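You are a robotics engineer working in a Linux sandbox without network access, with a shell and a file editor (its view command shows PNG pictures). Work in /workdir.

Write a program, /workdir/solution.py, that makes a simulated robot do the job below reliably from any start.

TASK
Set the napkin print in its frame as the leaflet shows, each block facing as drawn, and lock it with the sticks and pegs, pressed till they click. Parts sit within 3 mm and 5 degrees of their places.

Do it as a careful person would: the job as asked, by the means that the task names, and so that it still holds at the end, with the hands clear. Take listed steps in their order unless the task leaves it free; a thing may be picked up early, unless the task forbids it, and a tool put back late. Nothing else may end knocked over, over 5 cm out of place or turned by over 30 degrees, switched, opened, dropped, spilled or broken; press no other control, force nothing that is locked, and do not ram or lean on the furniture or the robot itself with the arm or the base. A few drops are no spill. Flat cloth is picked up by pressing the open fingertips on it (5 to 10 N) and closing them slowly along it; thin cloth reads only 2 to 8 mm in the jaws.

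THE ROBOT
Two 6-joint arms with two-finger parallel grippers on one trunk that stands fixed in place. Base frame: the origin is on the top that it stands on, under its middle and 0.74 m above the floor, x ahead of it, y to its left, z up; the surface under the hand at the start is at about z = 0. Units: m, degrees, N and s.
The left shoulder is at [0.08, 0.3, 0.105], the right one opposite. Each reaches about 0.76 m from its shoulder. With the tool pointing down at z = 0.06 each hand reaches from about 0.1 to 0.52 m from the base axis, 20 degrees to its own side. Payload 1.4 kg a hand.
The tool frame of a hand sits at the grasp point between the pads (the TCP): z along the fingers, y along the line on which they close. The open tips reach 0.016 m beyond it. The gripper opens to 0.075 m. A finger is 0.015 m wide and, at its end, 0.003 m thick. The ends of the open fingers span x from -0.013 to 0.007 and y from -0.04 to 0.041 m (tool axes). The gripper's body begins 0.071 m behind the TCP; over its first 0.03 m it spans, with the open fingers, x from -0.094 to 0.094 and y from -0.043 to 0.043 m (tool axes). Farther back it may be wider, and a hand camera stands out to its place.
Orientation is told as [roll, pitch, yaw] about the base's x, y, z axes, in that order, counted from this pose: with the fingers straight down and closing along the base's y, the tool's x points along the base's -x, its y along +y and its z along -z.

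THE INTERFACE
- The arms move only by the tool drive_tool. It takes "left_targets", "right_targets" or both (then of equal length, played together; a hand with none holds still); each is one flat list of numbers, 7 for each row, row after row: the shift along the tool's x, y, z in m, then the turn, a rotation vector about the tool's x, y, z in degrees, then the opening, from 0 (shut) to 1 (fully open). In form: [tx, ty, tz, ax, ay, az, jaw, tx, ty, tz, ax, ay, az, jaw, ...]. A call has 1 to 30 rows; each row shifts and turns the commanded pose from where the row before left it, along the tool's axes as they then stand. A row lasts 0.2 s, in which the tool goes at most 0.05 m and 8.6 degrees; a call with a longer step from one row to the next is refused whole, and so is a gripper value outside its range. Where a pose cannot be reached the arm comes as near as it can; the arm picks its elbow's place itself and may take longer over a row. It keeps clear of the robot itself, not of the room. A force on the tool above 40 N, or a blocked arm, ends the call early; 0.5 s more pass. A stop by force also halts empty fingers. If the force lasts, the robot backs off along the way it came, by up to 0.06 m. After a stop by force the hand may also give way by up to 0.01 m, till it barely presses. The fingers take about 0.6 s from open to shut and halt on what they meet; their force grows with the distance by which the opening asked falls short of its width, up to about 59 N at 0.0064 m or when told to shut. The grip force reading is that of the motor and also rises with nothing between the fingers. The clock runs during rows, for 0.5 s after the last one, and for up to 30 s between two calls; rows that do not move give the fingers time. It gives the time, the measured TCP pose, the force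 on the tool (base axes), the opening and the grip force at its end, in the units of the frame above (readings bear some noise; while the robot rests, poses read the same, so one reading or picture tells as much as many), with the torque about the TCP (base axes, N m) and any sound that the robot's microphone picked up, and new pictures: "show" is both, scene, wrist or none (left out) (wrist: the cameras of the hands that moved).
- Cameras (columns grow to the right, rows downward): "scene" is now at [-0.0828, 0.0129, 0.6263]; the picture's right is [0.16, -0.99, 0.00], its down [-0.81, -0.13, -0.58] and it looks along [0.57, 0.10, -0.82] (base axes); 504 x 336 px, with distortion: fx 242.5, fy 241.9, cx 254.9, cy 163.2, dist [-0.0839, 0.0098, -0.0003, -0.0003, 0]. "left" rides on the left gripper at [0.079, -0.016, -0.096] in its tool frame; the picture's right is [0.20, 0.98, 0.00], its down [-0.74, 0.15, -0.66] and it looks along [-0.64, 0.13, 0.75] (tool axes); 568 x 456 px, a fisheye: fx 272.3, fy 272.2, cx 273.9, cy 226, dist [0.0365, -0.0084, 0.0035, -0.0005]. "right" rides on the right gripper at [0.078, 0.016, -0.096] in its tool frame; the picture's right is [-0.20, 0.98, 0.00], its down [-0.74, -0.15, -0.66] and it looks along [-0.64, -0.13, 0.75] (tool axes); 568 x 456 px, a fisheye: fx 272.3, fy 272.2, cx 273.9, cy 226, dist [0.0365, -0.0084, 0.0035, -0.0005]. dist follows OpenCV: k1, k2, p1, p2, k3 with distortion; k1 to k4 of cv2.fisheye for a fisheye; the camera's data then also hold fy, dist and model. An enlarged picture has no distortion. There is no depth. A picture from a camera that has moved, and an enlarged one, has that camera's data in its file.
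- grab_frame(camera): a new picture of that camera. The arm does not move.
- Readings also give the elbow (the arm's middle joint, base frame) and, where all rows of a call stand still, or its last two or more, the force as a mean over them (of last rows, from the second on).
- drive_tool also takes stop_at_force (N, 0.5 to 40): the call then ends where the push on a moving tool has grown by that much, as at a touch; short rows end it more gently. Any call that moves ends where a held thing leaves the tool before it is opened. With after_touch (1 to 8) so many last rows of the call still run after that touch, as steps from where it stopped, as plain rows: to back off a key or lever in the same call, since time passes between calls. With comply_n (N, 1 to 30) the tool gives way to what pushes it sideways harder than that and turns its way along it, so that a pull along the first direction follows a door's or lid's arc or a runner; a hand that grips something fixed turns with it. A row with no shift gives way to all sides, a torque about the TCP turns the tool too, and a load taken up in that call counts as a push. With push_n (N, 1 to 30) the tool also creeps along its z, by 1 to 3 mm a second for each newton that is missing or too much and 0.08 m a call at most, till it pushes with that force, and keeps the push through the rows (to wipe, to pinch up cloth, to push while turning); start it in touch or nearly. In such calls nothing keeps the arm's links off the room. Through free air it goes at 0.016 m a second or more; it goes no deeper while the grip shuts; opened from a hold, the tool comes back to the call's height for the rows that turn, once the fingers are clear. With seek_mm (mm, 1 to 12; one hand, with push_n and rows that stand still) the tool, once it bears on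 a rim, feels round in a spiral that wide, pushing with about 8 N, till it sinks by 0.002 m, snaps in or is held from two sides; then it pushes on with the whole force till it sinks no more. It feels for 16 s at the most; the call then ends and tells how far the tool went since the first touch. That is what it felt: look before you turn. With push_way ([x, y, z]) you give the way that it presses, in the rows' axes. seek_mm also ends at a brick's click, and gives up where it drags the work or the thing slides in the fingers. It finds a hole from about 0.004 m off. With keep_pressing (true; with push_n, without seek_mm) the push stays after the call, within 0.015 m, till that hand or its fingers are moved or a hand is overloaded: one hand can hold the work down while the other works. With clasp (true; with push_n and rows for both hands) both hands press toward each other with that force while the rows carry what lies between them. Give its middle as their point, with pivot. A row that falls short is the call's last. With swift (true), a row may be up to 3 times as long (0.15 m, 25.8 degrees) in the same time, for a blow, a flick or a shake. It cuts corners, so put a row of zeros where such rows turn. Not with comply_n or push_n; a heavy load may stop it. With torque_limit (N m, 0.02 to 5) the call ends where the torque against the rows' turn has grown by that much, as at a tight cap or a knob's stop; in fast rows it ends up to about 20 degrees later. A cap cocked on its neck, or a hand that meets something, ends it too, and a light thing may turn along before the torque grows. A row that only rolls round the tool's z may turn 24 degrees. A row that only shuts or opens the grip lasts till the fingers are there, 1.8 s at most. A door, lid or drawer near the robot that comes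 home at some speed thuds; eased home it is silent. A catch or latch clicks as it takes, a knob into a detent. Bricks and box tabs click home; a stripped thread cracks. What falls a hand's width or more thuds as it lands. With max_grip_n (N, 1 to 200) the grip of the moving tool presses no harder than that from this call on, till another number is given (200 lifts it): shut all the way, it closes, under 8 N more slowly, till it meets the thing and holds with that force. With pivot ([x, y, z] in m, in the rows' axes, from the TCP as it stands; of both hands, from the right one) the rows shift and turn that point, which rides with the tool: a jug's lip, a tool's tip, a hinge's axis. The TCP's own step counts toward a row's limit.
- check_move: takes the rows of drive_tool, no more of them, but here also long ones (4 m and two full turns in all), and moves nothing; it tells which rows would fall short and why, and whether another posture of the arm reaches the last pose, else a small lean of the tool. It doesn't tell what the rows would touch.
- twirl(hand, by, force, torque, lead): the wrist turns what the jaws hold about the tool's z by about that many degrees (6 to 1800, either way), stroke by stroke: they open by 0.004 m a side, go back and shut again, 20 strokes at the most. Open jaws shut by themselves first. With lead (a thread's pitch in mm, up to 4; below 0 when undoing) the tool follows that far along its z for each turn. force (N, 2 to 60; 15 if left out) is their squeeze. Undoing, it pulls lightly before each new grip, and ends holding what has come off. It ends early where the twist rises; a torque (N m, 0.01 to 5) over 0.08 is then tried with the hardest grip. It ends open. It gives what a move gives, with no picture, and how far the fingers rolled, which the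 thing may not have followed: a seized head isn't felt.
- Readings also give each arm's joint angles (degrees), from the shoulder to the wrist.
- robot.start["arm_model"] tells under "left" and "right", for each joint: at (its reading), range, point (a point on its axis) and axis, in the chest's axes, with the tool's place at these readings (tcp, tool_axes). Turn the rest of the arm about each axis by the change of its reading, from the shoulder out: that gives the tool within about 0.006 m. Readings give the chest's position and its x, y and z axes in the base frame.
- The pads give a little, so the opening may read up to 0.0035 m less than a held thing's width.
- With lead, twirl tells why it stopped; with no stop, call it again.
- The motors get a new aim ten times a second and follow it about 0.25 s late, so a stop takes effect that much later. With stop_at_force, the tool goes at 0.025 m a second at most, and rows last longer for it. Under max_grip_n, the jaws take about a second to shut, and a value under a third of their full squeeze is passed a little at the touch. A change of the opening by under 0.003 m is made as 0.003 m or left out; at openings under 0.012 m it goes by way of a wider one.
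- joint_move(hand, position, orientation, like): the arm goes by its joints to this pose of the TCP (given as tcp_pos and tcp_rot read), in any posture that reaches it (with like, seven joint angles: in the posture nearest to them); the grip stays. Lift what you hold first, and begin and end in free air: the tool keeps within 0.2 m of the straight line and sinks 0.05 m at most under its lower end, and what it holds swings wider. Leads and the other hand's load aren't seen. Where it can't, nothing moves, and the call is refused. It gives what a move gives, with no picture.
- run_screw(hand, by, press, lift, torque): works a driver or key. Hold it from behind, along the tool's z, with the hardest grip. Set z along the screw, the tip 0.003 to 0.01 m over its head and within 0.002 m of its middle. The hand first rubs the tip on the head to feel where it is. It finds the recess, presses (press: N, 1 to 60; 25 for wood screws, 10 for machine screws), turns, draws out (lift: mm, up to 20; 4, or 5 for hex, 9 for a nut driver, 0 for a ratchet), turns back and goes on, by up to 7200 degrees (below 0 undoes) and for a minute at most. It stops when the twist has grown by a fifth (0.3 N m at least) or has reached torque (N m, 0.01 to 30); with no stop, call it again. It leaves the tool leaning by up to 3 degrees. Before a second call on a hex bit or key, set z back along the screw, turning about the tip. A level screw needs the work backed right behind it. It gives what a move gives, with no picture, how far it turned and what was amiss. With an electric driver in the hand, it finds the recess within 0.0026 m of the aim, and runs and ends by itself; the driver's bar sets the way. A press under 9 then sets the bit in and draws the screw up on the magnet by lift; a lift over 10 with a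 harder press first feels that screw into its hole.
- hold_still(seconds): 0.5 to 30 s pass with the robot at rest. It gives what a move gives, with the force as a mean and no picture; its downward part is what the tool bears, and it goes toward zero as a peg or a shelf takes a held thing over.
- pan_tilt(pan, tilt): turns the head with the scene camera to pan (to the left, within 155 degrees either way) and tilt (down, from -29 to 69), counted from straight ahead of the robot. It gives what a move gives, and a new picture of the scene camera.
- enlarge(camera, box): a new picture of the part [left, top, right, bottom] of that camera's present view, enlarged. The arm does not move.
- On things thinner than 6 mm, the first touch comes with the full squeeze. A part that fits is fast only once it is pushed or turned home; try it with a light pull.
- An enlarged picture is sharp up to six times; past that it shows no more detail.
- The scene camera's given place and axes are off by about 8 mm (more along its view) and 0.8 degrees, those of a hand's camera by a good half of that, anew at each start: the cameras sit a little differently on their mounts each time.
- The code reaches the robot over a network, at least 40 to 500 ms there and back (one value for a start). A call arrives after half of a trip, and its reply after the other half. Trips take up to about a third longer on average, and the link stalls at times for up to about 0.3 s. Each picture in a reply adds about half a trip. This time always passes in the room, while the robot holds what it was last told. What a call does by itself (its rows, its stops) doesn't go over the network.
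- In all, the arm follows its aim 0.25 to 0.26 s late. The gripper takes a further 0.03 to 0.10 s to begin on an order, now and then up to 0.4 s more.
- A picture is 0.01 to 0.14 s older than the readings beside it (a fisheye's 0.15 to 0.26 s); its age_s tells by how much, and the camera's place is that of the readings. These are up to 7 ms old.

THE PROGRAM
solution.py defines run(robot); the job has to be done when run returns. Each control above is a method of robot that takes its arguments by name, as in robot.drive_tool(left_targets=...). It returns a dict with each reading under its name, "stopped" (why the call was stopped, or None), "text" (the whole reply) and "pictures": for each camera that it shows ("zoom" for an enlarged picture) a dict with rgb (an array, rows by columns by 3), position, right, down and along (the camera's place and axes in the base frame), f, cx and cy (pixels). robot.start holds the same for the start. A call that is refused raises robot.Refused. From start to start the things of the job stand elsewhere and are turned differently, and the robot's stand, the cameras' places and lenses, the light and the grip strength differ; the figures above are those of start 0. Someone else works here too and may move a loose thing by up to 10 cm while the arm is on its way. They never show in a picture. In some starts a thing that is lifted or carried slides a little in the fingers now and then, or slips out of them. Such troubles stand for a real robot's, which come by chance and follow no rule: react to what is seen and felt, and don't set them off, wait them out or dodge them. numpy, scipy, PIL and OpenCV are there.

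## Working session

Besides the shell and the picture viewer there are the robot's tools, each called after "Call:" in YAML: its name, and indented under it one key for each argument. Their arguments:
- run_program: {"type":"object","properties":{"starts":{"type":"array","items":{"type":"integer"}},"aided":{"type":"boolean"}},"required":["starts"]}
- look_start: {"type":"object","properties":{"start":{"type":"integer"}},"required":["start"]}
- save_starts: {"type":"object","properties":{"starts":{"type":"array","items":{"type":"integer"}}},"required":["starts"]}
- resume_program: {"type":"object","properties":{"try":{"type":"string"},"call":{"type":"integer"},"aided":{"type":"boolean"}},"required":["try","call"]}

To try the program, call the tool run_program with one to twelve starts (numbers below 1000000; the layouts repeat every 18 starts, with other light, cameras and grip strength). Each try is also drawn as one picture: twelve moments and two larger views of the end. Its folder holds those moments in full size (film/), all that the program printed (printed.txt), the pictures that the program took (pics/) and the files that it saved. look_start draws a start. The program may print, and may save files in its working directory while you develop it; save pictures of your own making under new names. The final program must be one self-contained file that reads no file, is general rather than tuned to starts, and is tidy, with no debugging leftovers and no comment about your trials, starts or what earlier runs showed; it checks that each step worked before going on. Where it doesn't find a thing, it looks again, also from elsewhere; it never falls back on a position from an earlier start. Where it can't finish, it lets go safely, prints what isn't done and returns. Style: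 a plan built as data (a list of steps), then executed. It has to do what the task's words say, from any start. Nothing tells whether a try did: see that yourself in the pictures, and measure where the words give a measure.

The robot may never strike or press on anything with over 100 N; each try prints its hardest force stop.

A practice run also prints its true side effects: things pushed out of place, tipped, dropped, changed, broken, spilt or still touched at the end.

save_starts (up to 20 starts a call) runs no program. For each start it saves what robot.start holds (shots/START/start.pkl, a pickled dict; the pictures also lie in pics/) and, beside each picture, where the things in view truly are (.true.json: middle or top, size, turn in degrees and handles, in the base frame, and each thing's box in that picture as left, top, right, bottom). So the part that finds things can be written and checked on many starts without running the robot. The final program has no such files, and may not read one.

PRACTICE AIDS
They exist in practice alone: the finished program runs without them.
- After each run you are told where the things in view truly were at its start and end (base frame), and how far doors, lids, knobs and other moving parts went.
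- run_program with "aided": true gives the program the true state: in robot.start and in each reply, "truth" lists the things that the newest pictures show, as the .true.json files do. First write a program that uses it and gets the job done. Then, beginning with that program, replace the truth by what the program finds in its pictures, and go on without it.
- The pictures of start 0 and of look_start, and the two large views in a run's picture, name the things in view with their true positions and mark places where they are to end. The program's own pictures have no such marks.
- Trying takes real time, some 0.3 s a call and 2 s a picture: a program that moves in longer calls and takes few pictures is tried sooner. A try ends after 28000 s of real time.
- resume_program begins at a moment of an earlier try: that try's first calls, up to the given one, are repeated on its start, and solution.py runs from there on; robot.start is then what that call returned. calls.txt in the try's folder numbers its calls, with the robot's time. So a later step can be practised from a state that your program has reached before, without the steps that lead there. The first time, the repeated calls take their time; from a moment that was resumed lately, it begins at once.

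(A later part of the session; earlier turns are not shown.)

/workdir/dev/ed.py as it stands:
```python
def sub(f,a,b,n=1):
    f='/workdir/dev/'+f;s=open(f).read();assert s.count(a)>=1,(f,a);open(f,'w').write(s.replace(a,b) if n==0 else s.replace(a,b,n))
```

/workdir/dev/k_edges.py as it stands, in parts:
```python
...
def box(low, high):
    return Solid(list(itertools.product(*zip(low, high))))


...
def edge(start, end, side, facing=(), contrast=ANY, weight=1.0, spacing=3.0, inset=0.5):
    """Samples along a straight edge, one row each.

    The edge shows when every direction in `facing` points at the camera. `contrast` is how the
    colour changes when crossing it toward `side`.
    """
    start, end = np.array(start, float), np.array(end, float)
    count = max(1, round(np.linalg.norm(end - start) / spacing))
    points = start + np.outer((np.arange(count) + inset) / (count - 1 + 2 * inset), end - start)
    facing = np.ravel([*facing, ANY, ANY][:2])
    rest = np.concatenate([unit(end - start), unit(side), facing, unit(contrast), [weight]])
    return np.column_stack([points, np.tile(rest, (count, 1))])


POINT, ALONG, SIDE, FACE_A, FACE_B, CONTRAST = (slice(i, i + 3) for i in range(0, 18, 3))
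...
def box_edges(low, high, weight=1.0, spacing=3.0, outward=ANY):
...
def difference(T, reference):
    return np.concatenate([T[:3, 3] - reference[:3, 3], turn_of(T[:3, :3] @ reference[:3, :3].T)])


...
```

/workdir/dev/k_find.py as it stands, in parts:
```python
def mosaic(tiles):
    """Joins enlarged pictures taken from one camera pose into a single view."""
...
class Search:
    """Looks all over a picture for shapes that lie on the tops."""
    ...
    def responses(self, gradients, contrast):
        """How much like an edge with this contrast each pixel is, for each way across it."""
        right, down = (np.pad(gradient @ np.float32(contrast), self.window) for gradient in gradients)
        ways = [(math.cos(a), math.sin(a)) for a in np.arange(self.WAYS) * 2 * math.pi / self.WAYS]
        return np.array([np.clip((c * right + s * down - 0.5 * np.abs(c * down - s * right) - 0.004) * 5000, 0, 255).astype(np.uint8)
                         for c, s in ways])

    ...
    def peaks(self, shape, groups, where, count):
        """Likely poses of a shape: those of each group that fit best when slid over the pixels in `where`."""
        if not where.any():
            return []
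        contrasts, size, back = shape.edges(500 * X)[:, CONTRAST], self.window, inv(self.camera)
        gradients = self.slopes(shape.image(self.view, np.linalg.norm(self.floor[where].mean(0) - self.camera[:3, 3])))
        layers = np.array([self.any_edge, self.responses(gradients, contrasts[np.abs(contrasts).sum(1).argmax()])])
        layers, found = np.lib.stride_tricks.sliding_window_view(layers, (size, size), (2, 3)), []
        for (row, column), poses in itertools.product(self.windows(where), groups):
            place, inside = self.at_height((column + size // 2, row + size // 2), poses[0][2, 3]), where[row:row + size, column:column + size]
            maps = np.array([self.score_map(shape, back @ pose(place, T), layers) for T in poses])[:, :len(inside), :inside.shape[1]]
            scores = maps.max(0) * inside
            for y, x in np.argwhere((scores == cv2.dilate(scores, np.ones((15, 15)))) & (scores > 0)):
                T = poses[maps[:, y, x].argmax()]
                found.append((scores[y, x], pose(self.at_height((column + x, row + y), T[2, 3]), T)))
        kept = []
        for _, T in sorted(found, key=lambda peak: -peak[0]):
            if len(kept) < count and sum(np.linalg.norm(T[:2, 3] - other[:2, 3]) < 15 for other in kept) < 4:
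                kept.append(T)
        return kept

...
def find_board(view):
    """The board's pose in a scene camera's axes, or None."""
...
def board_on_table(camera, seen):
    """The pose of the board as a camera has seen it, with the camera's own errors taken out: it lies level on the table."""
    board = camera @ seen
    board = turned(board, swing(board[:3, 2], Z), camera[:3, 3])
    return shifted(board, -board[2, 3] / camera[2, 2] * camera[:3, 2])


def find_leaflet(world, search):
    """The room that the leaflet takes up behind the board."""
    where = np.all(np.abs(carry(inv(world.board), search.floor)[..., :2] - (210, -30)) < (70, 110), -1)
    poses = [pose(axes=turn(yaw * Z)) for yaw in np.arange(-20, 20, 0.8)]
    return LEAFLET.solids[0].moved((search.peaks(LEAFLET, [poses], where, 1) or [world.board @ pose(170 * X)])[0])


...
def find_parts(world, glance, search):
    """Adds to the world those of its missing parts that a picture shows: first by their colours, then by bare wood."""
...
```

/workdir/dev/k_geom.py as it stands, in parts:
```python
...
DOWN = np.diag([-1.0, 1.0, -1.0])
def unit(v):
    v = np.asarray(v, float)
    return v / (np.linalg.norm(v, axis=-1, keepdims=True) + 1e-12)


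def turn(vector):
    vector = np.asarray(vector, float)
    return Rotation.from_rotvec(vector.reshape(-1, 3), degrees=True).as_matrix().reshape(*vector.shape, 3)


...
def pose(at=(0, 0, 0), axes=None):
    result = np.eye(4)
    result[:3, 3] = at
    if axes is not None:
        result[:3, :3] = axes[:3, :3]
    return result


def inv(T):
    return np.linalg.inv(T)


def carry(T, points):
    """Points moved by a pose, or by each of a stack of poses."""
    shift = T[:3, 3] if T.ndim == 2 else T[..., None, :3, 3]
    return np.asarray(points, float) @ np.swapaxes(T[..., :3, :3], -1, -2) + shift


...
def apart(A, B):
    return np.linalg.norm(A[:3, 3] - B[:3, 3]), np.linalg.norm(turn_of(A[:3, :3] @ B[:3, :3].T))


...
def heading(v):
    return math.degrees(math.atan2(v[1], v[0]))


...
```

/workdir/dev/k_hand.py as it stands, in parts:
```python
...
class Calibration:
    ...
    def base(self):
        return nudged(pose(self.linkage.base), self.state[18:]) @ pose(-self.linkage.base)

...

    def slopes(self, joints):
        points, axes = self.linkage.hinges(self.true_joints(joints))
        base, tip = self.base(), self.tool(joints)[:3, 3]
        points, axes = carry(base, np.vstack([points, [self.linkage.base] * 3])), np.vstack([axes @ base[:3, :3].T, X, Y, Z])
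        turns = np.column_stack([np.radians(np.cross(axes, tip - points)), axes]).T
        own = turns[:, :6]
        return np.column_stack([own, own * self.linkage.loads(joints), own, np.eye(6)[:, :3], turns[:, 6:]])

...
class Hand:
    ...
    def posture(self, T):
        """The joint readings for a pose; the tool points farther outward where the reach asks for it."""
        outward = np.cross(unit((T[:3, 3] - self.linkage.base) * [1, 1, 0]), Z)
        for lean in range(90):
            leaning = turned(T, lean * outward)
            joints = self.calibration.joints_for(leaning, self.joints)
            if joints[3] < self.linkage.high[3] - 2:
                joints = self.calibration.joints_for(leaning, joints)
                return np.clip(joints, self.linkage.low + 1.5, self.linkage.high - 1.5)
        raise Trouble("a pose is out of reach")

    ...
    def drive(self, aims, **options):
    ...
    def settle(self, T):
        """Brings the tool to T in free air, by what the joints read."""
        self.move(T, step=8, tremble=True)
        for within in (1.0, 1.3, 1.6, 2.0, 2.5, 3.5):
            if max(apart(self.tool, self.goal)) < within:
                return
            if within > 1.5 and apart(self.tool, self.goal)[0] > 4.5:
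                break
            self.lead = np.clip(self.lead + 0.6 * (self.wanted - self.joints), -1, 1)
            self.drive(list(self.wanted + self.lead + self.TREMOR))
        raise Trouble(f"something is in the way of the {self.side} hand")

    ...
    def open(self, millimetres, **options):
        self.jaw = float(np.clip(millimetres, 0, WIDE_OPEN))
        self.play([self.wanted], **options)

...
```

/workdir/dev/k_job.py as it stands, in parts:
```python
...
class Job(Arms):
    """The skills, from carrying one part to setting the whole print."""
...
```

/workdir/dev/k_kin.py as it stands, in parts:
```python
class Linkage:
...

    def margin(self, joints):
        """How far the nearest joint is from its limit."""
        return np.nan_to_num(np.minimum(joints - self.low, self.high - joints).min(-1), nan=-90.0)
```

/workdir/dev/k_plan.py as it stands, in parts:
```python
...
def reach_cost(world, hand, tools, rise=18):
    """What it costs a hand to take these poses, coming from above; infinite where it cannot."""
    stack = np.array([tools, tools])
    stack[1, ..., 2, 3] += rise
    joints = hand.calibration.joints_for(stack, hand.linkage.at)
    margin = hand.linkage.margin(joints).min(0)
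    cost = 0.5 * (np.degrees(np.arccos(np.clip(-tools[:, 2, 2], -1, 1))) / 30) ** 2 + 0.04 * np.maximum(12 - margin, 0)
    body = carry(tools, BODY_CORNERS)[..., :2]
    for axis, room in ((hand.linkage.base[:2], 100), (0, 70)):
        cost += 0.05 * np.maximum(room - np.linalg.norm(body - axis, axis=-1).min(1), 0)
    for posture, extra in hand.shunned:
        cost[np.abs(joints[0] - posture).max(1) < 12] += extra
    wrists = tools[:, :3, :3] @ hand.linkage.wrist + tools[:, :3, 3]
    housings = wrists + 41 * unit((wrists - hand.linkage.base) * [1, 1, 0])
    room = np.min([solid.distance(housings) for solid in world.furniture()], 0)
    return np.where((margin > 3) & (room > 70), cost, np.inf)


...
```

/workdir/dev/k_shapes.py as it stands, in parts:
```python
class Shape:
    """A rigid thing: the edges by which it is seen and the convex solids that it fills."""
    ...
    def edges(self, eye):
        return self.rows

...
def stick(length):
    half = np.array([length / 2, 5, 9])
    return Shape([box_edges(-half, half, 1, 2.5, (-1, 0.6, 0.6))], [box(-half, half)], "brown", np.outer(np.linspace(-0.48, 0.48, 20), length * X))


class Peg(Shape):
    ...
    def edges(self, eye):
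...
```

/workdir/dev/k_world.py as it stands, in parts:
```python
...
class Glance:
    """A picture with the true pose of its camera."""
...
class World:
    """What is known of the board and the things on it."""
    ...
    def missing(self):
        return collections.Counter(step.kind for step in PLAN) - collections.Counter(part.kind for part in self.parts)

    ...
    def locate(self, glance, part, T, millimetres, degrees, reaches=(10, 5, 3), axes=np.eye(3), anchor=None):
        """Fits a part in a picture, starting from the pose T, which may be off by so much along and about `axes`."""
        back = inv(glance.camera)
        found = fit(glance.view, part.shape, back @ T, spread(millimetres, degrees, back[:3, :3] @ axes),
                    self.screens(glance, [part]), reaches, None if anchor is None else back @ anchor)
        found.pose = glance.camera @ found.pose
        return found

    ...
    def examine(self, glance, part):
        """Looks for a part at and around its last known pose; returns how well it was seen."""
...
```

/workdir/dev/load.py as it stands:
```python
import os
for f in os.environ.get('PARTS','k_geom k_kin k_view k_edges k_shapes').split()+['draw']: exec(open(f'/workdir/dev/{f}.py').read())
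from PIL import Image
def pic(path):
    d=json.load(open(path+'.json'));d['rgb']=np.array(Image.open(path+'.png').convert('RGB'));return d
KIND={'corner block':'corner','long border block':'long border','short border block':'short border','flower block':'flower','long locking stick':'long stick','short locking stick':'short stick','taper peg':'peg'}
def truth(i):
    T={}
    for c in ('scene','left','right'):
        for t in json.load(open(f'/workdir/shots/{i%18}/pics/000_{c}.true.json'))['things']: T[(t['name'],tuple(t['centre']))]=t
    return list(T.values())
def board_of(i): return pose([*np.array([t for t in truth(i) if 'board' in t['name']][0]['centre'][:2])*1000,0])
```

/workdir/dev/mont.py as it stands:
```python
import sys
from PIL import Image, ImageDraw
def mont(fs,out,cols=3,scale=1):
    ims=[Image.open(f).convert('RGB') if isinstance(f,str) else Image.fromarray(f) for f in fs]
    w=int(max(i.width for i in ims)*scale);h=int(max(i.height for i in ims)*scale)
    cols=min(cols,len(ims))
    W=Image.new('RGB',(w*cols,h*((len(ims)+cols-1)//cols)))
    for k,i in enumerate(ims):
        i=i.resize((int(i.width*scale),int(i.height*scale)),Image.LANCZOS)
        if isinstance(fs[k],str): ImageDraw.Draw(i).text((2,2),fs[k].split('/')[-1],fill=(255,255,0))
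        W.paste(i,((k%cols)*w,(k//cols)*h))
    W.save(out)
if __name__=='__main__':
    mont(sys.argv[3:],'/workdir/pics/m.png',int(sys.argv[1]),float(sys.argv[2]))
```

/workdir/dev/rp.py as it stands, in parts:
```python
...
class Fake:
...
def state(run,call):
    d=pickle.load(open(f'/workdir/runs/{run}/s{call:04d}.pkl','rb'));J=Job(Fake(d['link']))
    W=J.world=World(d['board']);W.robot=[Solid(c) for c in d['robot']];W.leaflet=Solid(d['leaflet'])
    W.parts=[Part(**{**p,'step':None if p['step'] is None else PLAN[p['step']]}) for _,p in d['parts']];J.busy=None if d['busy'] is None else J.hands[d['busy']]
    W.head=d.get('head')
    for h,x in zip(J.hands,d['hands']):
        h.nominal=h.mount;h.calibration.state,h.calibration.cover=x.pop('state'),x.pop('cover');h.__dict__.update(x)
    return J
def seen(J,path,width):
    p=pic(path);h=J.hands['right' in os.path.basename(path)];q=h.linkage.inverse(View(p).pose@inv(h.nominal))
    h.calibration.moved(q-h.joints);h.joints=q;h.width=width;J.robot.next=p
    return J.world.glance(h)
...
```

View /workdir/pics/m.png

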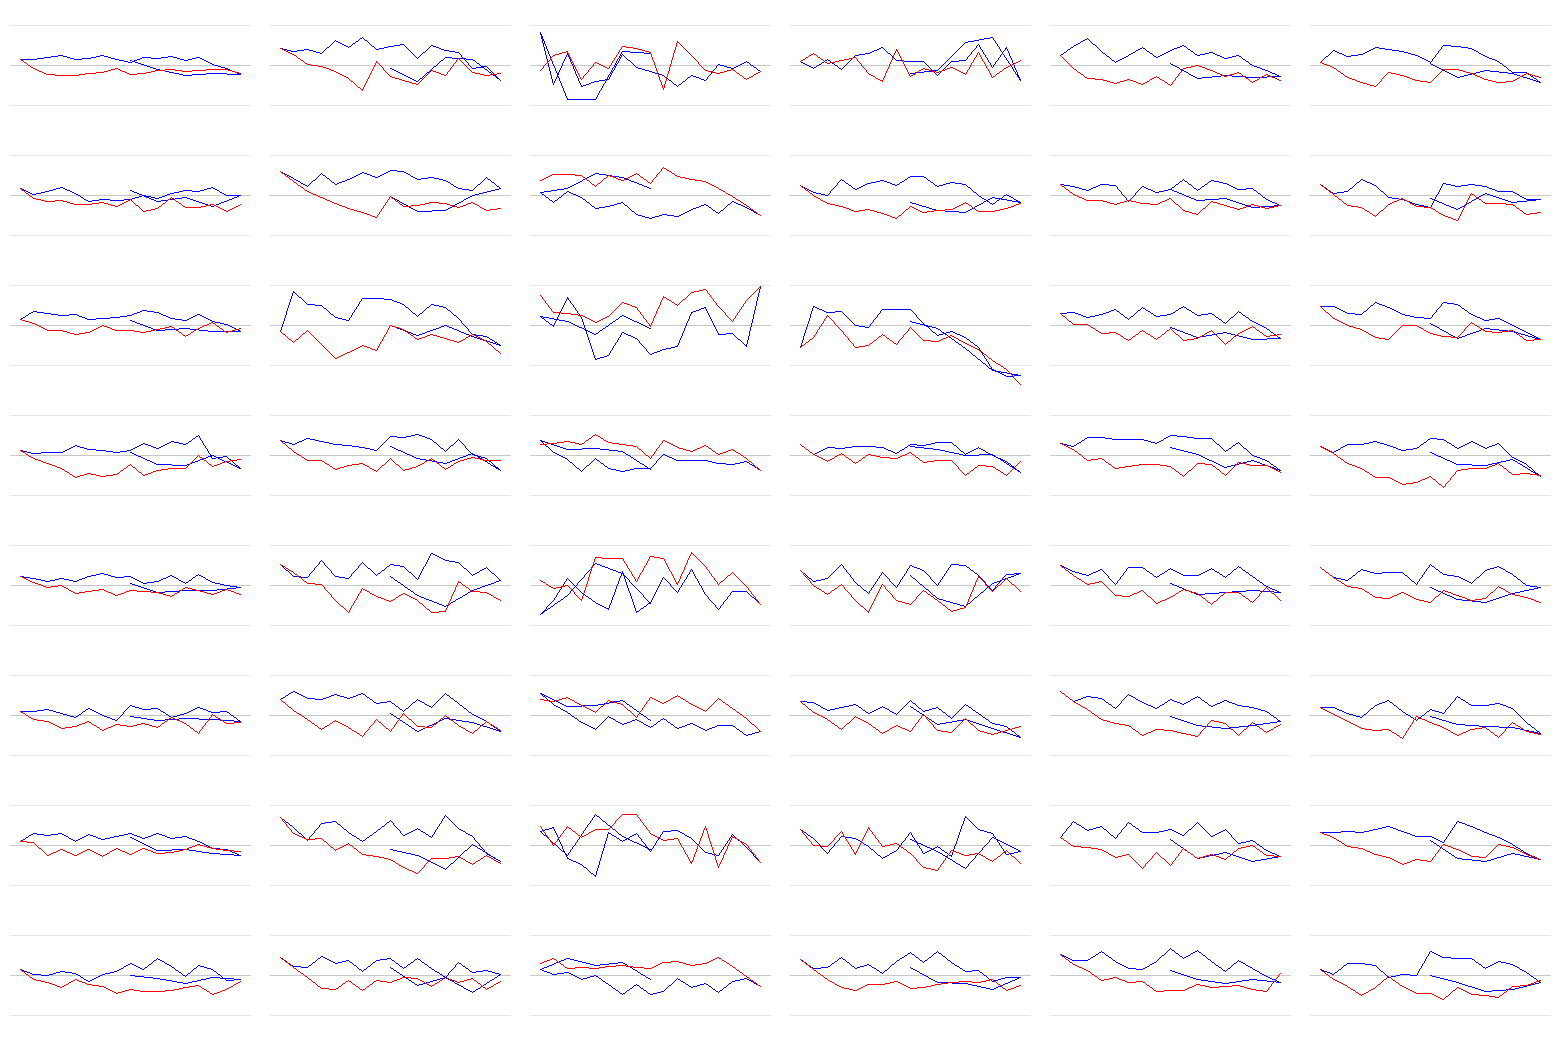

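```bash
cd /workdir; cat > /tmp/a.py <<'EOF'
exec(open('/workdir/dev/rp.py').read())
np.set_printoptions(suppress=True,precision=2,linewidth=200)
for s,c in ((213,50),(206,50)):
    J=Job(Fake(pickle.load(open(f'runs/029_start{s}/s{c:04d}.pkl','rb'))['link']))
    d=pickle.load(open(f'runs/030_start{s}/fr.pkl','rb'))
    for k,v in d.items():
        h=J.hands[k[0]=='right'];sg=np.sign(h.linkage.base[1])
        T=(pose((400,sg*50,110),turn(-sg*40*Z)@DOWN),pose((270,sg*200,110),DOWN))[k[1]];w=h.posture(T);F=h.linkage.forward
        B=turn(-heading(T[:3,3]-h.linkage.base)*Z)
        if k[2]=='trem':
            print(s,k,w.round())
            for n,name in ((1,'arrive'),(2,'tremor'),(3,'rest'),(4,'slow tremor')):
                x=np.array([B@difference(F(w+e[n]),F(w))[:3] for e in v]);print('   ',name.ljust(12),'mean',x.mean(0),'sd',x.std(0))
        elif k[1]==0:
            x=np.array([B@difference(F(w+q),F(w+a))[:3] for a,q in v]);print(np.round(x.T,1))
EOF
python /tmp/a.py; grep -n "" runs/029_start213/calls.txt | sed -n 140,150p | cut -c1-300
```

```text
[[-0.  -0.5  0.5 -0.1 -0.9 -0.2 -0.7 -0.4  0.8  0.8  0.2 -0.1  0.2  0.4 -0.1 -0.4  0.4  0.4 -0.3  0.2  0.2 -0.   0.2  0.2 -0.4  0.  -0.3  0.3  0.2 -1.  -0.7  0.5  0.8 -0.1  0.2 -0.5  0. ]
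 [-0.8  0.1  1.2  0.9  1.3  0.4 -0.  -0.8 -0.5 -1.  -0.9 -0.3  0.5 -0.6 -0.7 -0.8 -1.1 -0.9  0.3 -0.  -0.4  0.4  1.1  1.3  1.   0.7  0.1  0.2  0.7  1.4  1.   0.5  0.6  0.8 -0.1  0.4  0.7]
 [-0.6  1.5  2.3  2.6 -0.6  2.3 -0.5  0.  -0.8 -1.9 -2.3 -3.2 -2.5 -1.7 -2.5 -1.9 -2.7 -2.2 -2.4 -2.8 -2.3 -0.4  0.4  1.1  1.7  1.3  2.   1.9  0.7  1.1  1.6  1.3  1.5  0.4 -0.2  0.9  2. ]]
213 ('left', 0, 'trem') [37. 44. 46. 85. 90. -3.]
    arrive       mean [-0.14  0.22 -1.27] sd [0.42 1.12 2.12]
    tremor       mean [-0.05  0.58  0.43] sd [0.77 0.68 1.44]
    rest         mean [0.1  0.4  0.52] sd [0.8  0.66 1.49]
    slow tremor  mean [ 0.09 -0.06  0.78] sd [0.53 0.59 0.96]
213 ('left', 1, 'trem') [ 21.   0. 108.  72.  90.  21.]
    arrive       mean [-1.24  0.44 -0.43] sd [1.62 0.81 1.05]
    tremor       mean [-0.55  0.46  0.3 ] sd [0.77 0.26 0.43]
    rest         mean [-0.58  0.56  0.28] sd [0.74 0.3  0.43]
    slow tremor  mean [-0.88  0.21  0.47] sd [0.79 0.67 0.67]
[[-0.1 -0.3  3.2  4.5  4.6  5.5  2.4  1.7  4.1  3.1  1.7  0.9  0.8  0.4  0.2 -0.8 -1.4 -0.7 -0.5 -0.1 -0.8 -0.8 -1.4 -1.  -0.5 -0.5 -0.6 -0.3  0.3  0.2 -0.   0.4  1.7  1.7  2.8  3.7  3.9]
 [ 1.1 -0.4 -0.1 -0.2 -0.4  0.5  0.5  1.2  1.   0.7  2.1  1.8  1.1  1.   0.1  0.9  1.2  1.3  1.8  1.9  0.5  0.3 -1.  -0.4 -1.5 -0.6  0.2  0.1 -0.9 -0.5 -0.1  0.2 -0.7 -0.1  0.6 -0.8 -0. ]
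 [ 0.4  0.8  0.7  1.1  2.1  1.4 -1.5 -2.2  0.1 -0.9 -1.  -2.2 -1.5 -2.2 -2.4 -2.  -3.1 -2.4 -2.6 -3.6 -2.8  0.5  0.7  1.5  2.2  1.4  1.6  1.5  0.2 -1.1  0.1  0.7  1.9  1.8  0.2  1.   1.4]]
213 ('right', 0, 'trem') [37. 44. 46. 86. 90. -3.]
    arrive       mean [ 1.48 -0.55 -1.47] sd [1.92 1.47 2.41]
    tremor       mean [-0.04 -0.45 -0.03] sd [0.58 0.52 1.14]
    rest         mean [ 0.03 -0.33 -0.02] sd [0.61 0.48 1.09]
    slow tremor  mean [ 1.02 -0.73  1.3 ] sd [0.93 0.91 1.44]
213 ('right', 1, 'trem') [ 22.   0. 108.  72.  90.  22.]
    arrive       mean [-1.2  -0.43  0.25] sd [1.31 0.84 1.39]
    tremor       mean [-0.95 -0.79  0.37] sd [0.69 0.4  0.43]
    rest         mean [-0.88 -0.65  0.38] sd [0.59 0.54 0.41]
    slow tremor  mean [-0.64 -0.91  0.9 ] sd [0.86 0.62 0.47]
[[ 0.5  0.5  0.5  0.7  1.2  0.2  0.  -0.4 -0.6 -0.2 -1.1  0.7 -0.7 -0.3 -0.7 -0.4  0.5 -0.1 -0.1  0.2  0.1  0.2  0.  -0.1  0.1  0.3 -0.1 -0.5 -0.2  0.3 -0.5  0.6  0.2  0.4  0.7 -0.4  0.4]
 [-0.1  0.9  0.8  0.7  0.   0.1 -0.1 -0.9 -0.1 -0.5 -0.2  0.2 -0.8 -0.9 -1.2 -0.5 -0.7 -0.5 -0.1 -0.4 -0.5  0.2  0.6  0.4  1.1  0.6  0.5  0.9  0.5  0.9  0.9  1.1  0.1  0.5  0.6  1.   0.9]
 [ 0.4  0.6  1.5  1.9  2.1 -1.5 -2.2 -3.1 -2.4 -2.9 -2.2 -0.3 -1.7 -2.4 -3.2 -2.8 -0.6 -1.6 -0.7 -0.9 -1.7 -2.1 -1.6 -0.1  0.8  1.5  0.5 -0.8 -0.1  1.2  0.   1.9  1.8  0.9  1.1  1.7  2.2]]
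206 ('left', 0, 'trem') [37. 44. 46. 86. 90. -3.]
    arrive       mean [-0.06  0.78 -1.87] sd [0.89 0.86 2.13]
    tremor       mean [0.13 0.41 0.5 ] sd [0.32 0.33 1.02]
    rest         mean [0.18 0.4  0.4 ] sd [0.3  0.17 0.79]
    slow tremor  mean [0.22 0.6  1.67] sd [0.4  0.64 0.53]
206 ('left', 1, 'trem') [ 21.   0. 108.  72.  90.  21.]
    arrive       mean [-1.02  0.71  0.22] sd [1.47 0.48 0.92]
    tremor       mean [-0.79  0.6   0.53] sd [0.59 0.51 0.52]
    rest         mean [-0.73  0.67  0.53] sd [0.63 0.35 0.52]
    slow tremor  mean [-1.57  0.67  0.63] sd [0.58 0.34 0.55]
[[-0.2  0.   0.   0.  -0.3 -0.4 -0.1 -0.  -0.4  0.2 -0.1 -0.  -0.8 -0.5  0.3 -0.4  0.   0.   0.  -0.4 -0.1  0.  -0.5  0.4 -0.5 -0.3 -0.3 -0.6 -0.1 -0.1  0.3 -0.6 -0.1  0.2  0.3  0.6  0.5]
 [ 1.1 -0.4 -0.6 -0.6 -1.3 -0.6 -0.9  0.7  0.7  0.9  0.9  0.5  1.2  0.8  0.3  0.6  0.4  1.   0.9  0.6  0.4  0.7 -1.8 -0.5 -1.1 -0.4 -0.9 -0.3 -0.6 -0.4 -0.7 -0.9 -0.1  0.3 -0.6 -0.5 -0.6]
 [ 1.4  0.9  1.2  0.9  1.5 -0.4 -0.  -0.9 -1.8 -2.6 -3.2 -2.8 -3.6 -3.7 -2.2 -2.8 -3.3 -2.7 -1.9 -2.8 -3.  -2.  -1.9  1.2 -0.9  1.7  1.   1.6  1.3  0.8  1.8  0.7  0.8  1.1  1.5  1.7  1.2]]
206 ('right', 0, 'trem') [37. 44. 46. 86. 90. -3.]
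    arrive       mean [-0.06 -0.02 -1.52] sd [0.91 1.2  2.3 ]
    tremor       mean [-0.32 -0.63  0.13] sd [0.31 0.46 0.94]
    rest         mean [-0.24 -0.49  0.3 ] sd [0.33 0.41 1.  ]
    slow tremor  mean [-0.36 -1.02  0.58] sd [0.49 0.51 1.2 ]
206 ('right', 1, 'trem') [ 21.   0. 108.  72.  90.  21.]
    arrive       mean [-0.66 -0.26 -0.07] sd [1.41 0.87 0.87]
    tremor       mean [-0.63 -0.33  0.28] sd [0.39 0.25 0.67]
    rest         mean [-0.66 -0.33  0.3 ] sd [0.36 0.24 0.67]
    slow tremor  mean [-0.96 -0.54  0.7 ] sd [0.48 0.32 0.43]
140:140 335.0 s drive_tool
141:141 337.3 s drive_tool
142:142 339.7 s drive_tool
143:143 341.1 s drive_tool
144:144 346.5 s drive_tool
145:145 346.8 s grab_frame
146:146 349.6 s drive_tool
147:147 352.0 s drive_tool
148:148 354.3 s drive_tool
149:149 355.3 s drive_tool
150:150 359.2 s drive_tool
```

```bash
cd /workdir; cat > /tmp/a.py <<'EOF'
exec(open('/workdir/dev/rp.py').read())
np.set_printoptions(suppress=True,precision=2,linewidth=200)
for s,c in ((213,635),(206,350),(208,676),(200,651)):
    J=state(f'029_start{s}',c)
    for h in J.hands: print(s,h.side,h.linkage.low,h.linkage.high,h.calibration.state[:6],h.calibration.state[6:12],h.calibration.state[18:])
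d=pickle.load(open(f'runs/030_start213/fr.pkl','rb'))
J=Job(Fake(pickle.load(open(f'runs/029_start213/s0050.pkl','rb'))['link']));h=J.hands[1]
w=h.posture(pose((400,-50,110),turn(40*Z)@DOWN))
for a,q in d['right',0,'loop'][:12]: print(w+a,w+q)
print(J.robot.start['arm_model']['left']['point'], J.robot.start['arm_model']['left']['axis'])
EOF
python /tmp/a.py
```

```text
213 left [-148.  -88.    2.  -88.    2. -118.] [173. 118. 175.  88. 178. 118.] [-0.27 -0.26 -0.14 -1.12 -0.92 -0.73] [0.   0.1  0.17 0.67 0.78 0.03] [ 2.01  9.19  0.51  0.26 -1.27 -0.38]
213 right [-148.  -88.    2.  -88.    2. -118.] [173. 118. 175.  88. 178. 118.] [-0.04 -0.84  0.46  1.5   1.8  -4.22] [0.   0.08 0.15 0.56 0.35 0.04] [ 9.49 14.17 -1.07 -0.18 -0.87 -0.05]
206 left [-148.  -88.    2.  -88.    2. -118.] [173. 118. 175.  88. 178. 118.] [ 0.2   0.51  0.55  0.48 -3.38 -0.16] [ 0.    0.05 -0.04  0.69  0.26  0.04] [ 3.21 -3.79  2.36  0.21 -0.97  0.93]
206 right [-148.  -88.    2.  -88.    2. -118.] [173. 118. 175.  88. 178. 118.] [-0.19  0.14 -1.43  0.69 -0.17 -3.17] [0.   0.07 0.19 0.6  0.06 0.03] [-3.46 -7.42 -1.06 -0.27 -0.85  0.02]
208 left [-148.  -88.    2.  -88.    2. -118.] [173. 118. 175.  88. 178. 118.] [ 0.01  0.07 -0.03  2.28  0.16 -1.68] [0.   0.07 0.07 0.66 0.11 0.06] [ 6.05 -2.88  0.56  0.03 -0.7   0.26]
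208 right [-148.  -88.    2.  -88.    2. -118.] [173. 118. 175.  88. 178. 118.] [ 0.12 -0.87  1.14  0.75 -0.76  0.11] [ 0.    0.07 -0.14  1.13  0.1   0.05] [ 2.25 -1.6  -0.58 -0.44 -0.59 -0.19]
200 left [-148.  -88.    2.  -88.    2. -118.] [173. 118. 175.  88. 178. 118.] [-0.94 -0.29  0.07  1.77 -3.32  0.07] [ 0.    0.08  0.1   0.52  0.39 -0.01] [ 8.71  2.12  2.31  0.3  -0.4   0.54]
200 right [-148.  -88.    2.  -88.    2. -118.] [173. 118. 175.  88. 178. 118.] [ 0.01  0.23 -0.31  3.17 -1.29  0.64] [ 0.    0.    0.14  0.15  0.17 -0.01] [20.03 -6.21  0.57 -0.39 -0.5   0.25]
[36.69 44.08 46.38 85.53 90.02 -3.31] [36.81 44.08 46.29 85.62 89.97 -3.28]
[37.19 44.58 45.88 86.03 90.52 -2.81] [37.04 44.33 46.11 85.94 90.2  -3.15]
[37.69 45.08 45.38 86.53 91.02 -2.31] [37.59 45.06 45.15 85.94 90.84 -2.4 ]
[38.19 45.58 44.88 87.03 91.52 -1.81] [38.02 45.29 44.96 85.9  91.17 -1.98]
[38.69 46.08 44.38 87.53 92.02 -1.31] [38.51 45.56 44.6  86.28 91.69 -1.68]
[38.44 45.83 44.63 87.28 91.77 -1.56] [38.46 45.54 44.6  86.   91.68 -1.74]
[38.19 45.58 44.88 87.03 91.52 -1.81] [38.27 45.34 45.58 85.93 91.6  -1.82]
[37.94 45.33 45.13 86.78 91.27 -2.06] [38.21 45.5  45.33 86.22 91.6  -1.89]
[37.69 45.08 45.38 86.53 91.02 -2.31] [37.81 45.51 44.52 86.22 91.06 -2.19]
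[37.44 44.83 45.63 86.28 90.77 -2.56] [37.6  45.35 44.88 86.12 91.05 -2.29]
[37.19 44.58 45.88 86.03 90.52 -2.81] [37.5  44.8  45.69 85.77 90.75 -2.29]
[36.94 44.33 46.13 85.78 90.27 -3.06] [37.31 44.84 45.78 85.83 90.74 -2.49]
[[0.06, 0.3, -0.0409], [0.08, 0.2998, 0.0], [0.08, 0.2998, 0.0], [0.195, 0.299, 0.2377], [0.4472, 0.2973, 0.2442], [0.4846, 0.2971, 0.1691], [0.4442, 0.2972, 0.1349]] [[0.0, 0.0, -1.0], [0.0069, 1.0, 0.0], [0.0, 0.0, 0.0], [0.0069, 1.0, 0.0], [0.0069, 1.0, 0.0], [0.9996, -0.0069, -0.0274], [0.0275, 0.0034, 0.9996]]
```

```bash
cd /workdir; ls shots | tr '\n' ' '; python dev/mont.py 6 0.6 $(for s in $(ls shots | sort -n | head -36); do ls shots/$s/pics/*scene.png | head -1; done)
```

```text
0 1 10 11 12 13 14 15 16 17 2 3 4 5 6 7 8 9 
```

View /workdir/pics/m.png

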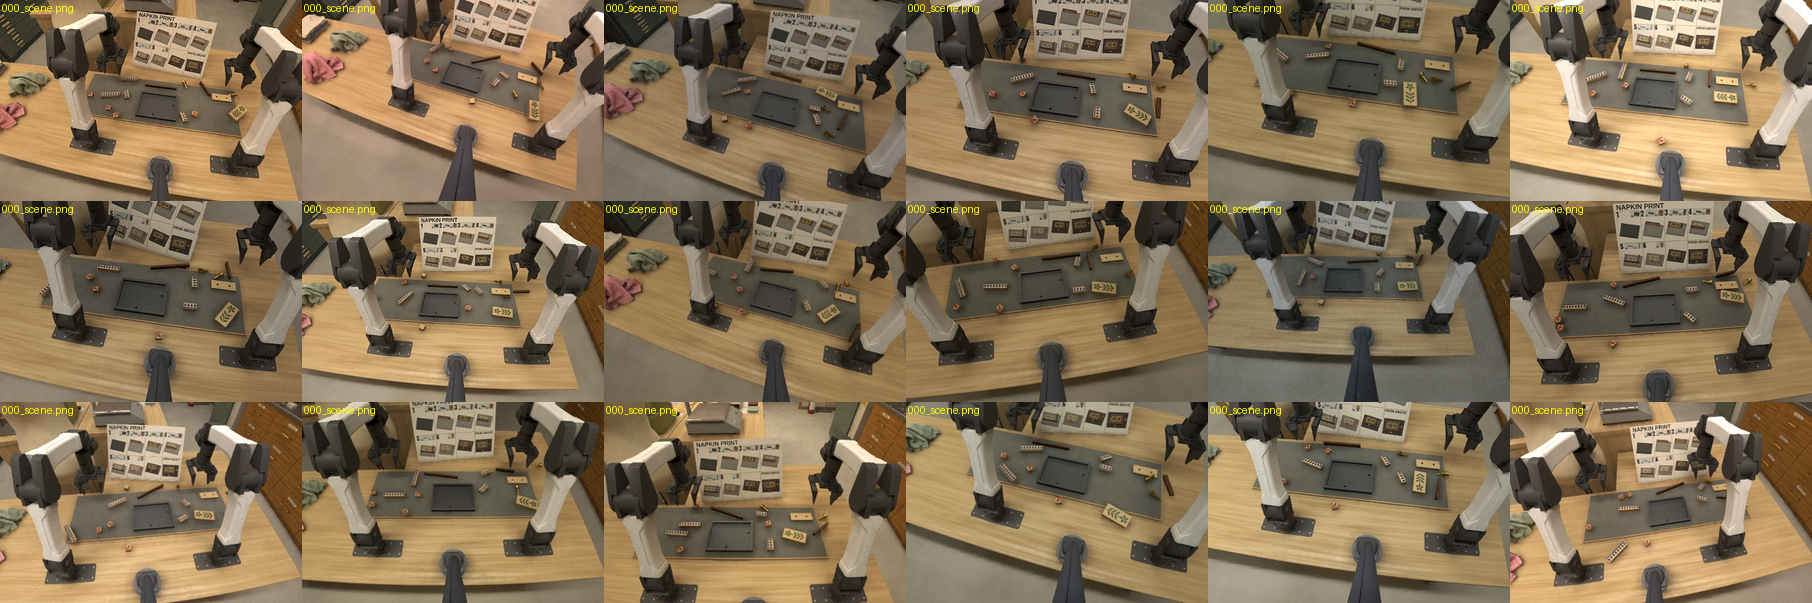

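```bash
cd /workdir/dev; cat ed.py; cat load.py; mkdir -p /workdir/bak/a && cp k_*.py x1.py /workdir/bak/a/; grep -n "CONTRAST\|WEIGHT\|19))" k_*.py; ls ../runs/029_start200/pics | sed -n '1,5p'; ls ../runs/029_start200/pics | grep "^5[34]"
```

```text
def sub(f,a,b,n=1):
    f='/workdir/dev/'+f;s=open(f).read();assert s.count(a)>=1,(f,a);open(f,'w').write(s.replace(a,b) if n==0 else s.replace(a,b,n))
import os
for f in os.environ.get('PARTS','k_geom k_kin k_view k_edges k_shapes').split()+['draw']: exec(open(f'/workdir/dev/{f}.py').read())
from PIL import Image
def pic(path):
    d=json.load(open(path+'.json'));d['rgb']=np.array(Image.open(path+'.png').convert('RGB'));return d
KIND={'corner block':'corner','long border block':'long border','short border block':'short border','flower block':'flower','long locking stick':'long stick','short locking stick':'short stick','taper peg':'peg'}
def truth(i):
    T={}
    for c in ('scene','left','right'):
        for t in json.load(open(f'/workdir/shots/{i%18}/pics/000_{c}.true.json'))['things']: T[(t['name'],tuple(t['centre']))]=t
    return list(T.values())
def board_of(i): return pose([*np.array([t for t in truth(i) if 'board' in t['name']][0]['centre'][:2])*1000,0])
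k_edges.py:67:POINT, ALONG, SIDE, FACE_A, FACE_B, CONTRAST = (slice(i, i + 3) for i in range(0, 18, 3))
k_edges.py:68:WEIGHT = 18
k_edges.py:132:    contrast = rows[:, CONTRAST].reshape(len(rows), *[1] * (gradient.ndim - 2), 3)
k_edges.py:182:            weights = merits[index, best] * rows[:, WEIGHT] / max(scale, 1.0) ** 2
k_edges.py:187:    return Sighting(T, float(np.average(close, weights=rows[:, WEIGHT])), len(rows), shown, information)
k_edges.py:218:        score = rows[:, WEIGHT] @ np.clip(edge_response(rows, across), 0, 0.07)
k_find.py:65:        total, rows = rows[:, WEIGHT].sum(), rows[::1 + len(rows) // 120]
k_find.py:69:        shares = np.float32(rows[:, WEIGHT] / rows[:, WEIGHT].sum() / 255)
k_find.py:70:        return (np.tensordot(shares, layers[rows[:, CONTRAST].any(1).astype(int), way, y, x], 1) - 0.2) * math.sqrt(total)
k_find.py:76:        contrasts, size, back = shape.edges(500 * X)[:, CONTRAST], self.window, inv(self.camera)
k_shapes.py:82:        super().__init__([np.zeros((0, 19))], solids, "gold", np.array(list(itertools.product((-2, 2), (-2, 2), range(-20, 21, 4)))))
000_left.json
000_left.png
000_right.json
000_right.png
000_scene.json
532_right.json
532_right.png
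535_right.json
535_right.png
543_right.json
543_right.png
547_right.json
547_right.png
```

```bash
cd /workdir/dev; cat > /tmp/e.py <<'EOF'
from ed import sub
sub('k_edges.py','''    colour changes when crossing it toward `side`.''','''    colour changes when crossing it toward `side`: in one given way, or in either of two.''')
sub('k_edges.py','facing, unit(contrast), [weight]])','facing, np.resize(unit(contrast), 6), [weight]])')
sub('k_edges.py','''POINT, ALONG, SIDE, FACE_A, FACE_B, CONTRAST = (slice(i, i + 3) for i in range(0, 18, 3))
WEIGHT = 18''','''POINT, ALONG, SIDE, FACE_A, FACE_B = (slice(i, i + 3) for i in range(0, 15, 3))
CONTRASTS, WEIGHT = slice(15, 21), 21''')
sub('k_edges.py','''    contrast = rows[:, CONTRAST].reshape(len(rows), *[1] * (gradient.ndim - 2), 3)
    return np.where(np.any(contrast, -1), (gradient * contrast).sum(-1), np.linalg.norm(gradient, axis=-1))''','''    first, second = np.moveaxis(rows[:, CONTRASTS].reshape(len(rows), *[1] * (gradient.ndim - 2), 2, 3), -2, 0)
    response = np.maximum((gradient * first).sum(-1), (gradient * second).sum(-1))
    return np.where(np.any(first, -1), response, np.linalg.norm(gradient, axis=-1))''')
sub('k_find.py','rows[:, CONTRAST].any(1)','rows[:, CONTRASTS].any(1)')
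sub('k_find.py','shape.edges(500 * X)[:, CONTRAST]','shape.edges(500 * X)[:, CONTRASTS]')
sub('k_find.py','''        layers = np.array([self.any_edge, self.responses(gradients, contrasts[np.abs(contrasts).sum(1).argmax()])])''','''        contrasts = np.unique(contrasts[np.abs(contrasts).sum(1).argmax()].reshape(2, 3), axis=0)
        layers = np.array([self.any_edge, np.max([self.responses(gradients, contrast) for contrast in contrasts], 0)])''')
sub('k_shapes.py','np.zeros((0, 19))','np.zeros((0, WEIGHT + 1))')
sub('k_shapes.py','''    return Shape([box_edges(-half, half, 1, 2.5, (-1, 0.6, 0.6))], [box(-half, half)], "brown", np.outer(np.linspace(-0.48, 0.48, 20), length * X))''','''    outline = box_edges(-half, half, 1, 2.5, ((-1, 0.6, 0.6), (-0.6, 1, 0.3)))
    return Shape([outline], [box(-half, half)], "brown", np.outer(np.linspace(-0.48, 0.48, 20), length * X))''')
# limits
sub('k_kin.py','''

    def margin(self, joints):
        """How far the nearest joint is from its limit."""
        return np.nan_to_num(np.minimum(joints - self.low, self.high - joints).min(-1), nan=-90.0)''','')
sub('k_hand.py','''    def slopes(self, joints):''','''    def limits(self):
        """The least and the greatest readings that the joints reach; their stops are met at the true angles."""
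        offset = self.state[:6]
        return self.linkage.low - np.minimum(offset, 0), self.linkage.high - np.maximum(offset, 0)

    def margin(self, joints):
        """How far the nearest joint is from its limit."""
        low, high = self.limits()
        return np.nan_to_num(np.minimum(joints - low, high - joints).min(-1), nan=-90.0)

    def slopes(self, joints):''')
sub('k_hand.py','''        for lean in range(90):''','''        low, high = self.calibration.limits()
        for lean in range(90):''')
sub('k_hand.py','if joints[3] < self.linkage.high[3] - 2:','if joints[3] < high[3] - 2:')
sub('k_hand.py','np.clip(joints, self.linkage.low + 1.5, self.linkage.high - 1.5)','np.clip(joints, low + 1.5, high - 1.5)')
sub('k_plan.py','hand.linkage.margin(joints)','hand.calibration.margin(joints)')
sub('k_hand.py','''        for within in (1.0, 1.3, 1.6, 2.0, 2.5, 3.5):
            if max(apart(self.tool, self.goal)) < within:
                return
            if within > 1.5 and apart(self.tool, self.goal)[0] > 4.5:
                break
            self.lead = np.clip(self.lead + 0.6 * (self.wanted - self.joints), -1, 1)
            self.drive(list(self.wanted + self.lead + self.TREMOR))
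''','''        for within in (1.0, 1.2, 1.4, 1.6, 1.9, 2.2, 2.6, 3.0, 3.5):
            off = max(apart(self.tool, self.goal))
            if off < within:
                return
            if off > 11:
                break
            self.lead = self.lead + 0.4 * (self.wanted - self.joints)
            self.lead /= max(1, np.abs(self.lead).max() / 1.2)
            self.drive(list(self.wanted + self.lead + self.TREMOR))
''')
EOF
PYTHONPATH=/workdir/dev python /tmp/e.py; cd /workdir; ls runs/029_start200/pics | grep png | tr '\n' ' ' | cut -c1-3000; cat dev/e7.py | head -40
```

```text
000_left.png 000_right.png 000_scene.png 007_scene.png 008_zoom.png 009_zoom.png 010_zoom.png 011_zoom.png 012_zoom.png 013_zoom.png 014_zoom.png 015_zoom.png 016_zoom.png 017_zoom.png 018_zoom.png 019_zoom.png 023_left.png 024_zoom.png 027_left.png 030_left.png 033_left.png 035_left.png 038_left.png 040_left.png 047_right.png 048_zoom.png 050_right.png 053_right.png 056_right.png 058_right.png 061_right.png 063_right.png 071_left.png 076_left.png 082_left.png 085_left.png 090_left.png 094_left.png 098_left.png 104_left.png 110_left.png 114_left.png 120_left.png 123_left.png 130_left.png 134_left.png 138_left.png 143_left.png 147_left.png 154_left.png 160_left.png 164_left.png 171_right.png 174_right.png 180_right.png 189_right.png 197_left.png 202_scene.png 203_zoom.png 204_zoom.png 205_zoom.png 206_zoom.png 207_zoom.png 208_zoom.png 209_zoom.png 210_zoom.png 211_zoom.png 212_zoom.png 213_zoom.png 214_zoom.png 220_left.png 223_left.png 227_left.png 234_left.png 238_left.png 241_left.png 250_left.png 258_right.png 261_right.png 266_right.png 271_right.png 275_right.png 278_right.png 286_right.png 294_left.png 302_right.png 307_right.png 316_right.png 325_right.png 329_right.png 337_left.png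 340_left.png 347_left.png 353_left.png 357_left.png 360_left.png 369_left.png 378_right.png 383_right.png 396_scene.png 397_zoom.png 398_zoom.png 399_zoom.png 400_zoom.png 401_zoom.png 402_zoom.png 403_zoom.png 404_zoom.png 405_zoom.png 406_zoom.png 407_zoom.png 408_zoom.png 414_right.png 419_right.png 432_scene.png 433_zoom.png 434_zoom.png 435_zoom.png 436_zoom.png 437_zoom.png 438_zoom.png 439_zoom.png 440_zoom.png 441_zoom.png 442_zoom.png 443_zoom.png 444_zoom.png 452_right.png 455_right.png 465_scene.png 466_zoom.png 467_zoom.png 468_zoom.png 469_zoom.png 470_zoom.png 471_zoom.png 472_zoom.png 473_zoom.png 474_zoom.png 475_zoom.png 476_zoom.png 477_zoom.png 484_right.png 487_right.png 492_right.png 498_right.png 502_right.png 505_right.png 511_right.png 516_right.png 521_right.png 524_right.png 532_right.png 535_right.png 543_right.png 547_right.png 551_right.png 556_right.png 562_right.png 566_right.png 569_right.png 578_right.png 586_left.png 590_left.png 595_scene.png 596_zoom.png 597_zoom.png 598_zoom.png 599_zoom.png 600_zoom.png 601_zoom.png 602_zoom.png 603_zoom.png 604_zoom.png 605_zoom.png 606_zoom.png 607_zoom.png 612_left.png 617_scene.png 618_zoom.png 619_zoom.png 620_zoom.png 621_zoom.png 622_zoom.png 623_zoom.png 624_zoom.png 625_zoom.png 626_zoom.png 627_zoom.png 628_zoom.png 629_zoom.png 638_left.png 643_scene.png 644_zoom.png 645_zoom.png 646_zoom.png 647_zoom.png 648_zoom.png 649_zoom.png 650_zoom.png 651_zoom.png 652_zoom.png 653_zoom.png 654_zoom.png 655_zoom.png 660_left.png 665_scene.png 666_zoom.png 667_zoom.png 668_zoom.png 669_zoom.png 670_zoom.png 671_zoom.png 672_zoom.png 673_zoom.png 674_zoom.png 675_zoom.png 676_zoom.png 677_zoom.png 682_left.png 687_scene.png 688_zoom.png 689_zoom.png 690_zoom.png 691_zoom.png 692_zoom.png 6
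def run(robot):
    L,R=Hand(robot,'left'),Hand(robot,'right')
    for h in (L,R):
        h.move(pose(h.linkage.base+(190,0,130),DOWN),step=30)
        o=turn(math.copysign(95,h.linkage.base[1])*Z);go(h,pose(h.linkage.base+o@(190,0,130),o@DOWN))
    full=robot.pan_tilt(pan=0,tilt=58)['pictures']['scene'];v=View(full)
    px=v.pixels(carry(inv(v.pose),[(x,y,0) for x in (50,570) for y in (-600,0,600)]))
    top=px[:,1].min()-8;tiles=[]
    for r in range(2):
        for c in range(4):
            b=[c*120+8,round(top+r*78),c*120+136,round(top+r*78)+85]
            tiles.append(robot.enlarge(camera='scene',box=b)['pictures']['zoom'])
    pickle.dump(dict(full=full,tiles=tiles,start={k:v for k,v in robot.start.items() if k!='pictures'}),open('survey.pkl','wb'))
```

```bash
cd /workdir; ls runs | tr '\n' ' '; find runs -name survey.pkl | tr '\n' ' '; ls /tmp/*.py; cat > dev/sv.py <<'EOF'
"""offline survey of the first overview of runs; python sv.py run..."""
import sys,time
exec(open('/workdir/dev/rp.py').read())
def tiles_of(run,n=0):
    p=f'/workdir/runs/{run}/survey.pkl'
    if os.path.exists(p): return pickle.load(open(p,'rb'))['tiles']
    fs=sorted(glob.glob(f'/workdir/runs/{run}/pics/*.png'));i=[k for k,f in enumerate(fs) if 'scene' in f and '000_' not in f][n];out=[]
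    for f in fs[i+1:]:
        if 'zoom' not in f: break
        out.append(pic(f[:-4]))
    return out
def survey(run,n=0):
    view=mosaic(tiles_of(run,n));s=find_board(view);W=World(board_on_table(view.pose,s));W.head=W.board@inv(s)
    g=Glance(view,W.head);S=Search(g);W.leaflet=find_leaflet(W,S);find_parts(W,g,S);return W,g
if __name__=='__main__':
  for run in sys.argv[1:]:
    t=time.time();i=int(run.split('start')[1]);W,g=survey(run);B=board_of(i)@inv(W.board);B=board_of(i)@inv(W.board);out=[]
    for p in W.parts:
        at=carry(B,p.pose[:3,3]);c=[(np.array(x['centre'])*1000-at) for x in truth(i) if KIND.get(x['name'])==p.kind]
        e=min(c,key=np.linalg.norm) if c else np.full(3,99)
        if 'stick' in p.kind or np.linalg.norm(e)>4: out.append(f"{p.kind} {e} up {p.pose[2,:3].round(2).tolist()} m {W.locate(g,p,p.pose,1,1,(3,)).match:.2f}")
    print(run,i%18,dict(W.missing()),out,round(time.time()-t),flush=True)
EOF
cat > /tmp/a.py <<'EOF'
exec(open('/workdir/dev/rp.py').read())
for c,p in ((531,586),(538,590),(559,612),(585,638),(607,660)):
    J=state('029_start200',c);g=seen(J,f'/workdir/runs/029_start200/pics/{p}_left',75);part=[q for q in J.world.parts if q.kind=='long stick'][0];T=part.pose
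    print(round(g.match,2),J.world.examine(g,part),difference(part.pose,T))
EOF
python /tmp/a.py
```

```text
002_start0 003_start1 003_start20 003_start3 003_start41 004_start0 005_start0 006_start0 007_start13 007_start27 007_start50 008_start0 009_start0 009_start13 010_start0 011_start110 011_start111 012_start127 012_start128 012_start129 012_start130 012_start132 012_start133 012_start134 012_start136 012_start138 012_start141 012_start143 013_start144 013_start146 014_start146 015_start0 016_start144 017_start144 018_start144 019_start144 020_start144 021_start144 022_start144 023_start144 024_start144 025_start181 025_start182 025_start183 025_start185 026_start183 027_start183 028_start183 029_start200 029_start206 029_start208 029_start213 030_start206 030_start213 runs/011_start111/survey.pkl runs/012_start129/survey.pkl runs/012_start130/survey.pkl runs/012_start134/survey.pkl runs/012_start132/survey.pkl runs/012_start138/survey.pkl runs/012_start127/survey.pkl runs/012_start141/survey.pkl runs/012_start133/survey.pkl runs/012_start143/survey.pkl runs/012_start136/survey.pkl runs/012_start128/survey.pkl runs/011_start110/survey.pkl /tmp/a.py
/tmp/b.py
/tmp/c.py
/tmp/cm.py
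/tmp/cm2.py
/tmp/cm3.py
/tmp/d.py
/tmp/e.py
/tmp/g.py
/tmp/l.py
/tmp/p.py
/tmp/s.py
/tmp/s1.py
/tmp/s2.py
/tmp/s3.py
/tmp/s4.py
0.81 0.7479444754333147 [-0.2  0.3  0.1  0.  -0.   0.5]
0.83 0.77875228537774 [-1.4  0.4 -0.  -0.  -0.  -1.2]
0.81 0.7302944111426797 [-1.3  0.5 -0.  -0.  -0.  -1. ]
0.82 0.715551495486932 [-1.3  0.5 -0.   0.  -0.  -1. ]
0.82 0.7274123040498489 [-1.3  0.7 -0.  -0.  -0.  -1. ]
```

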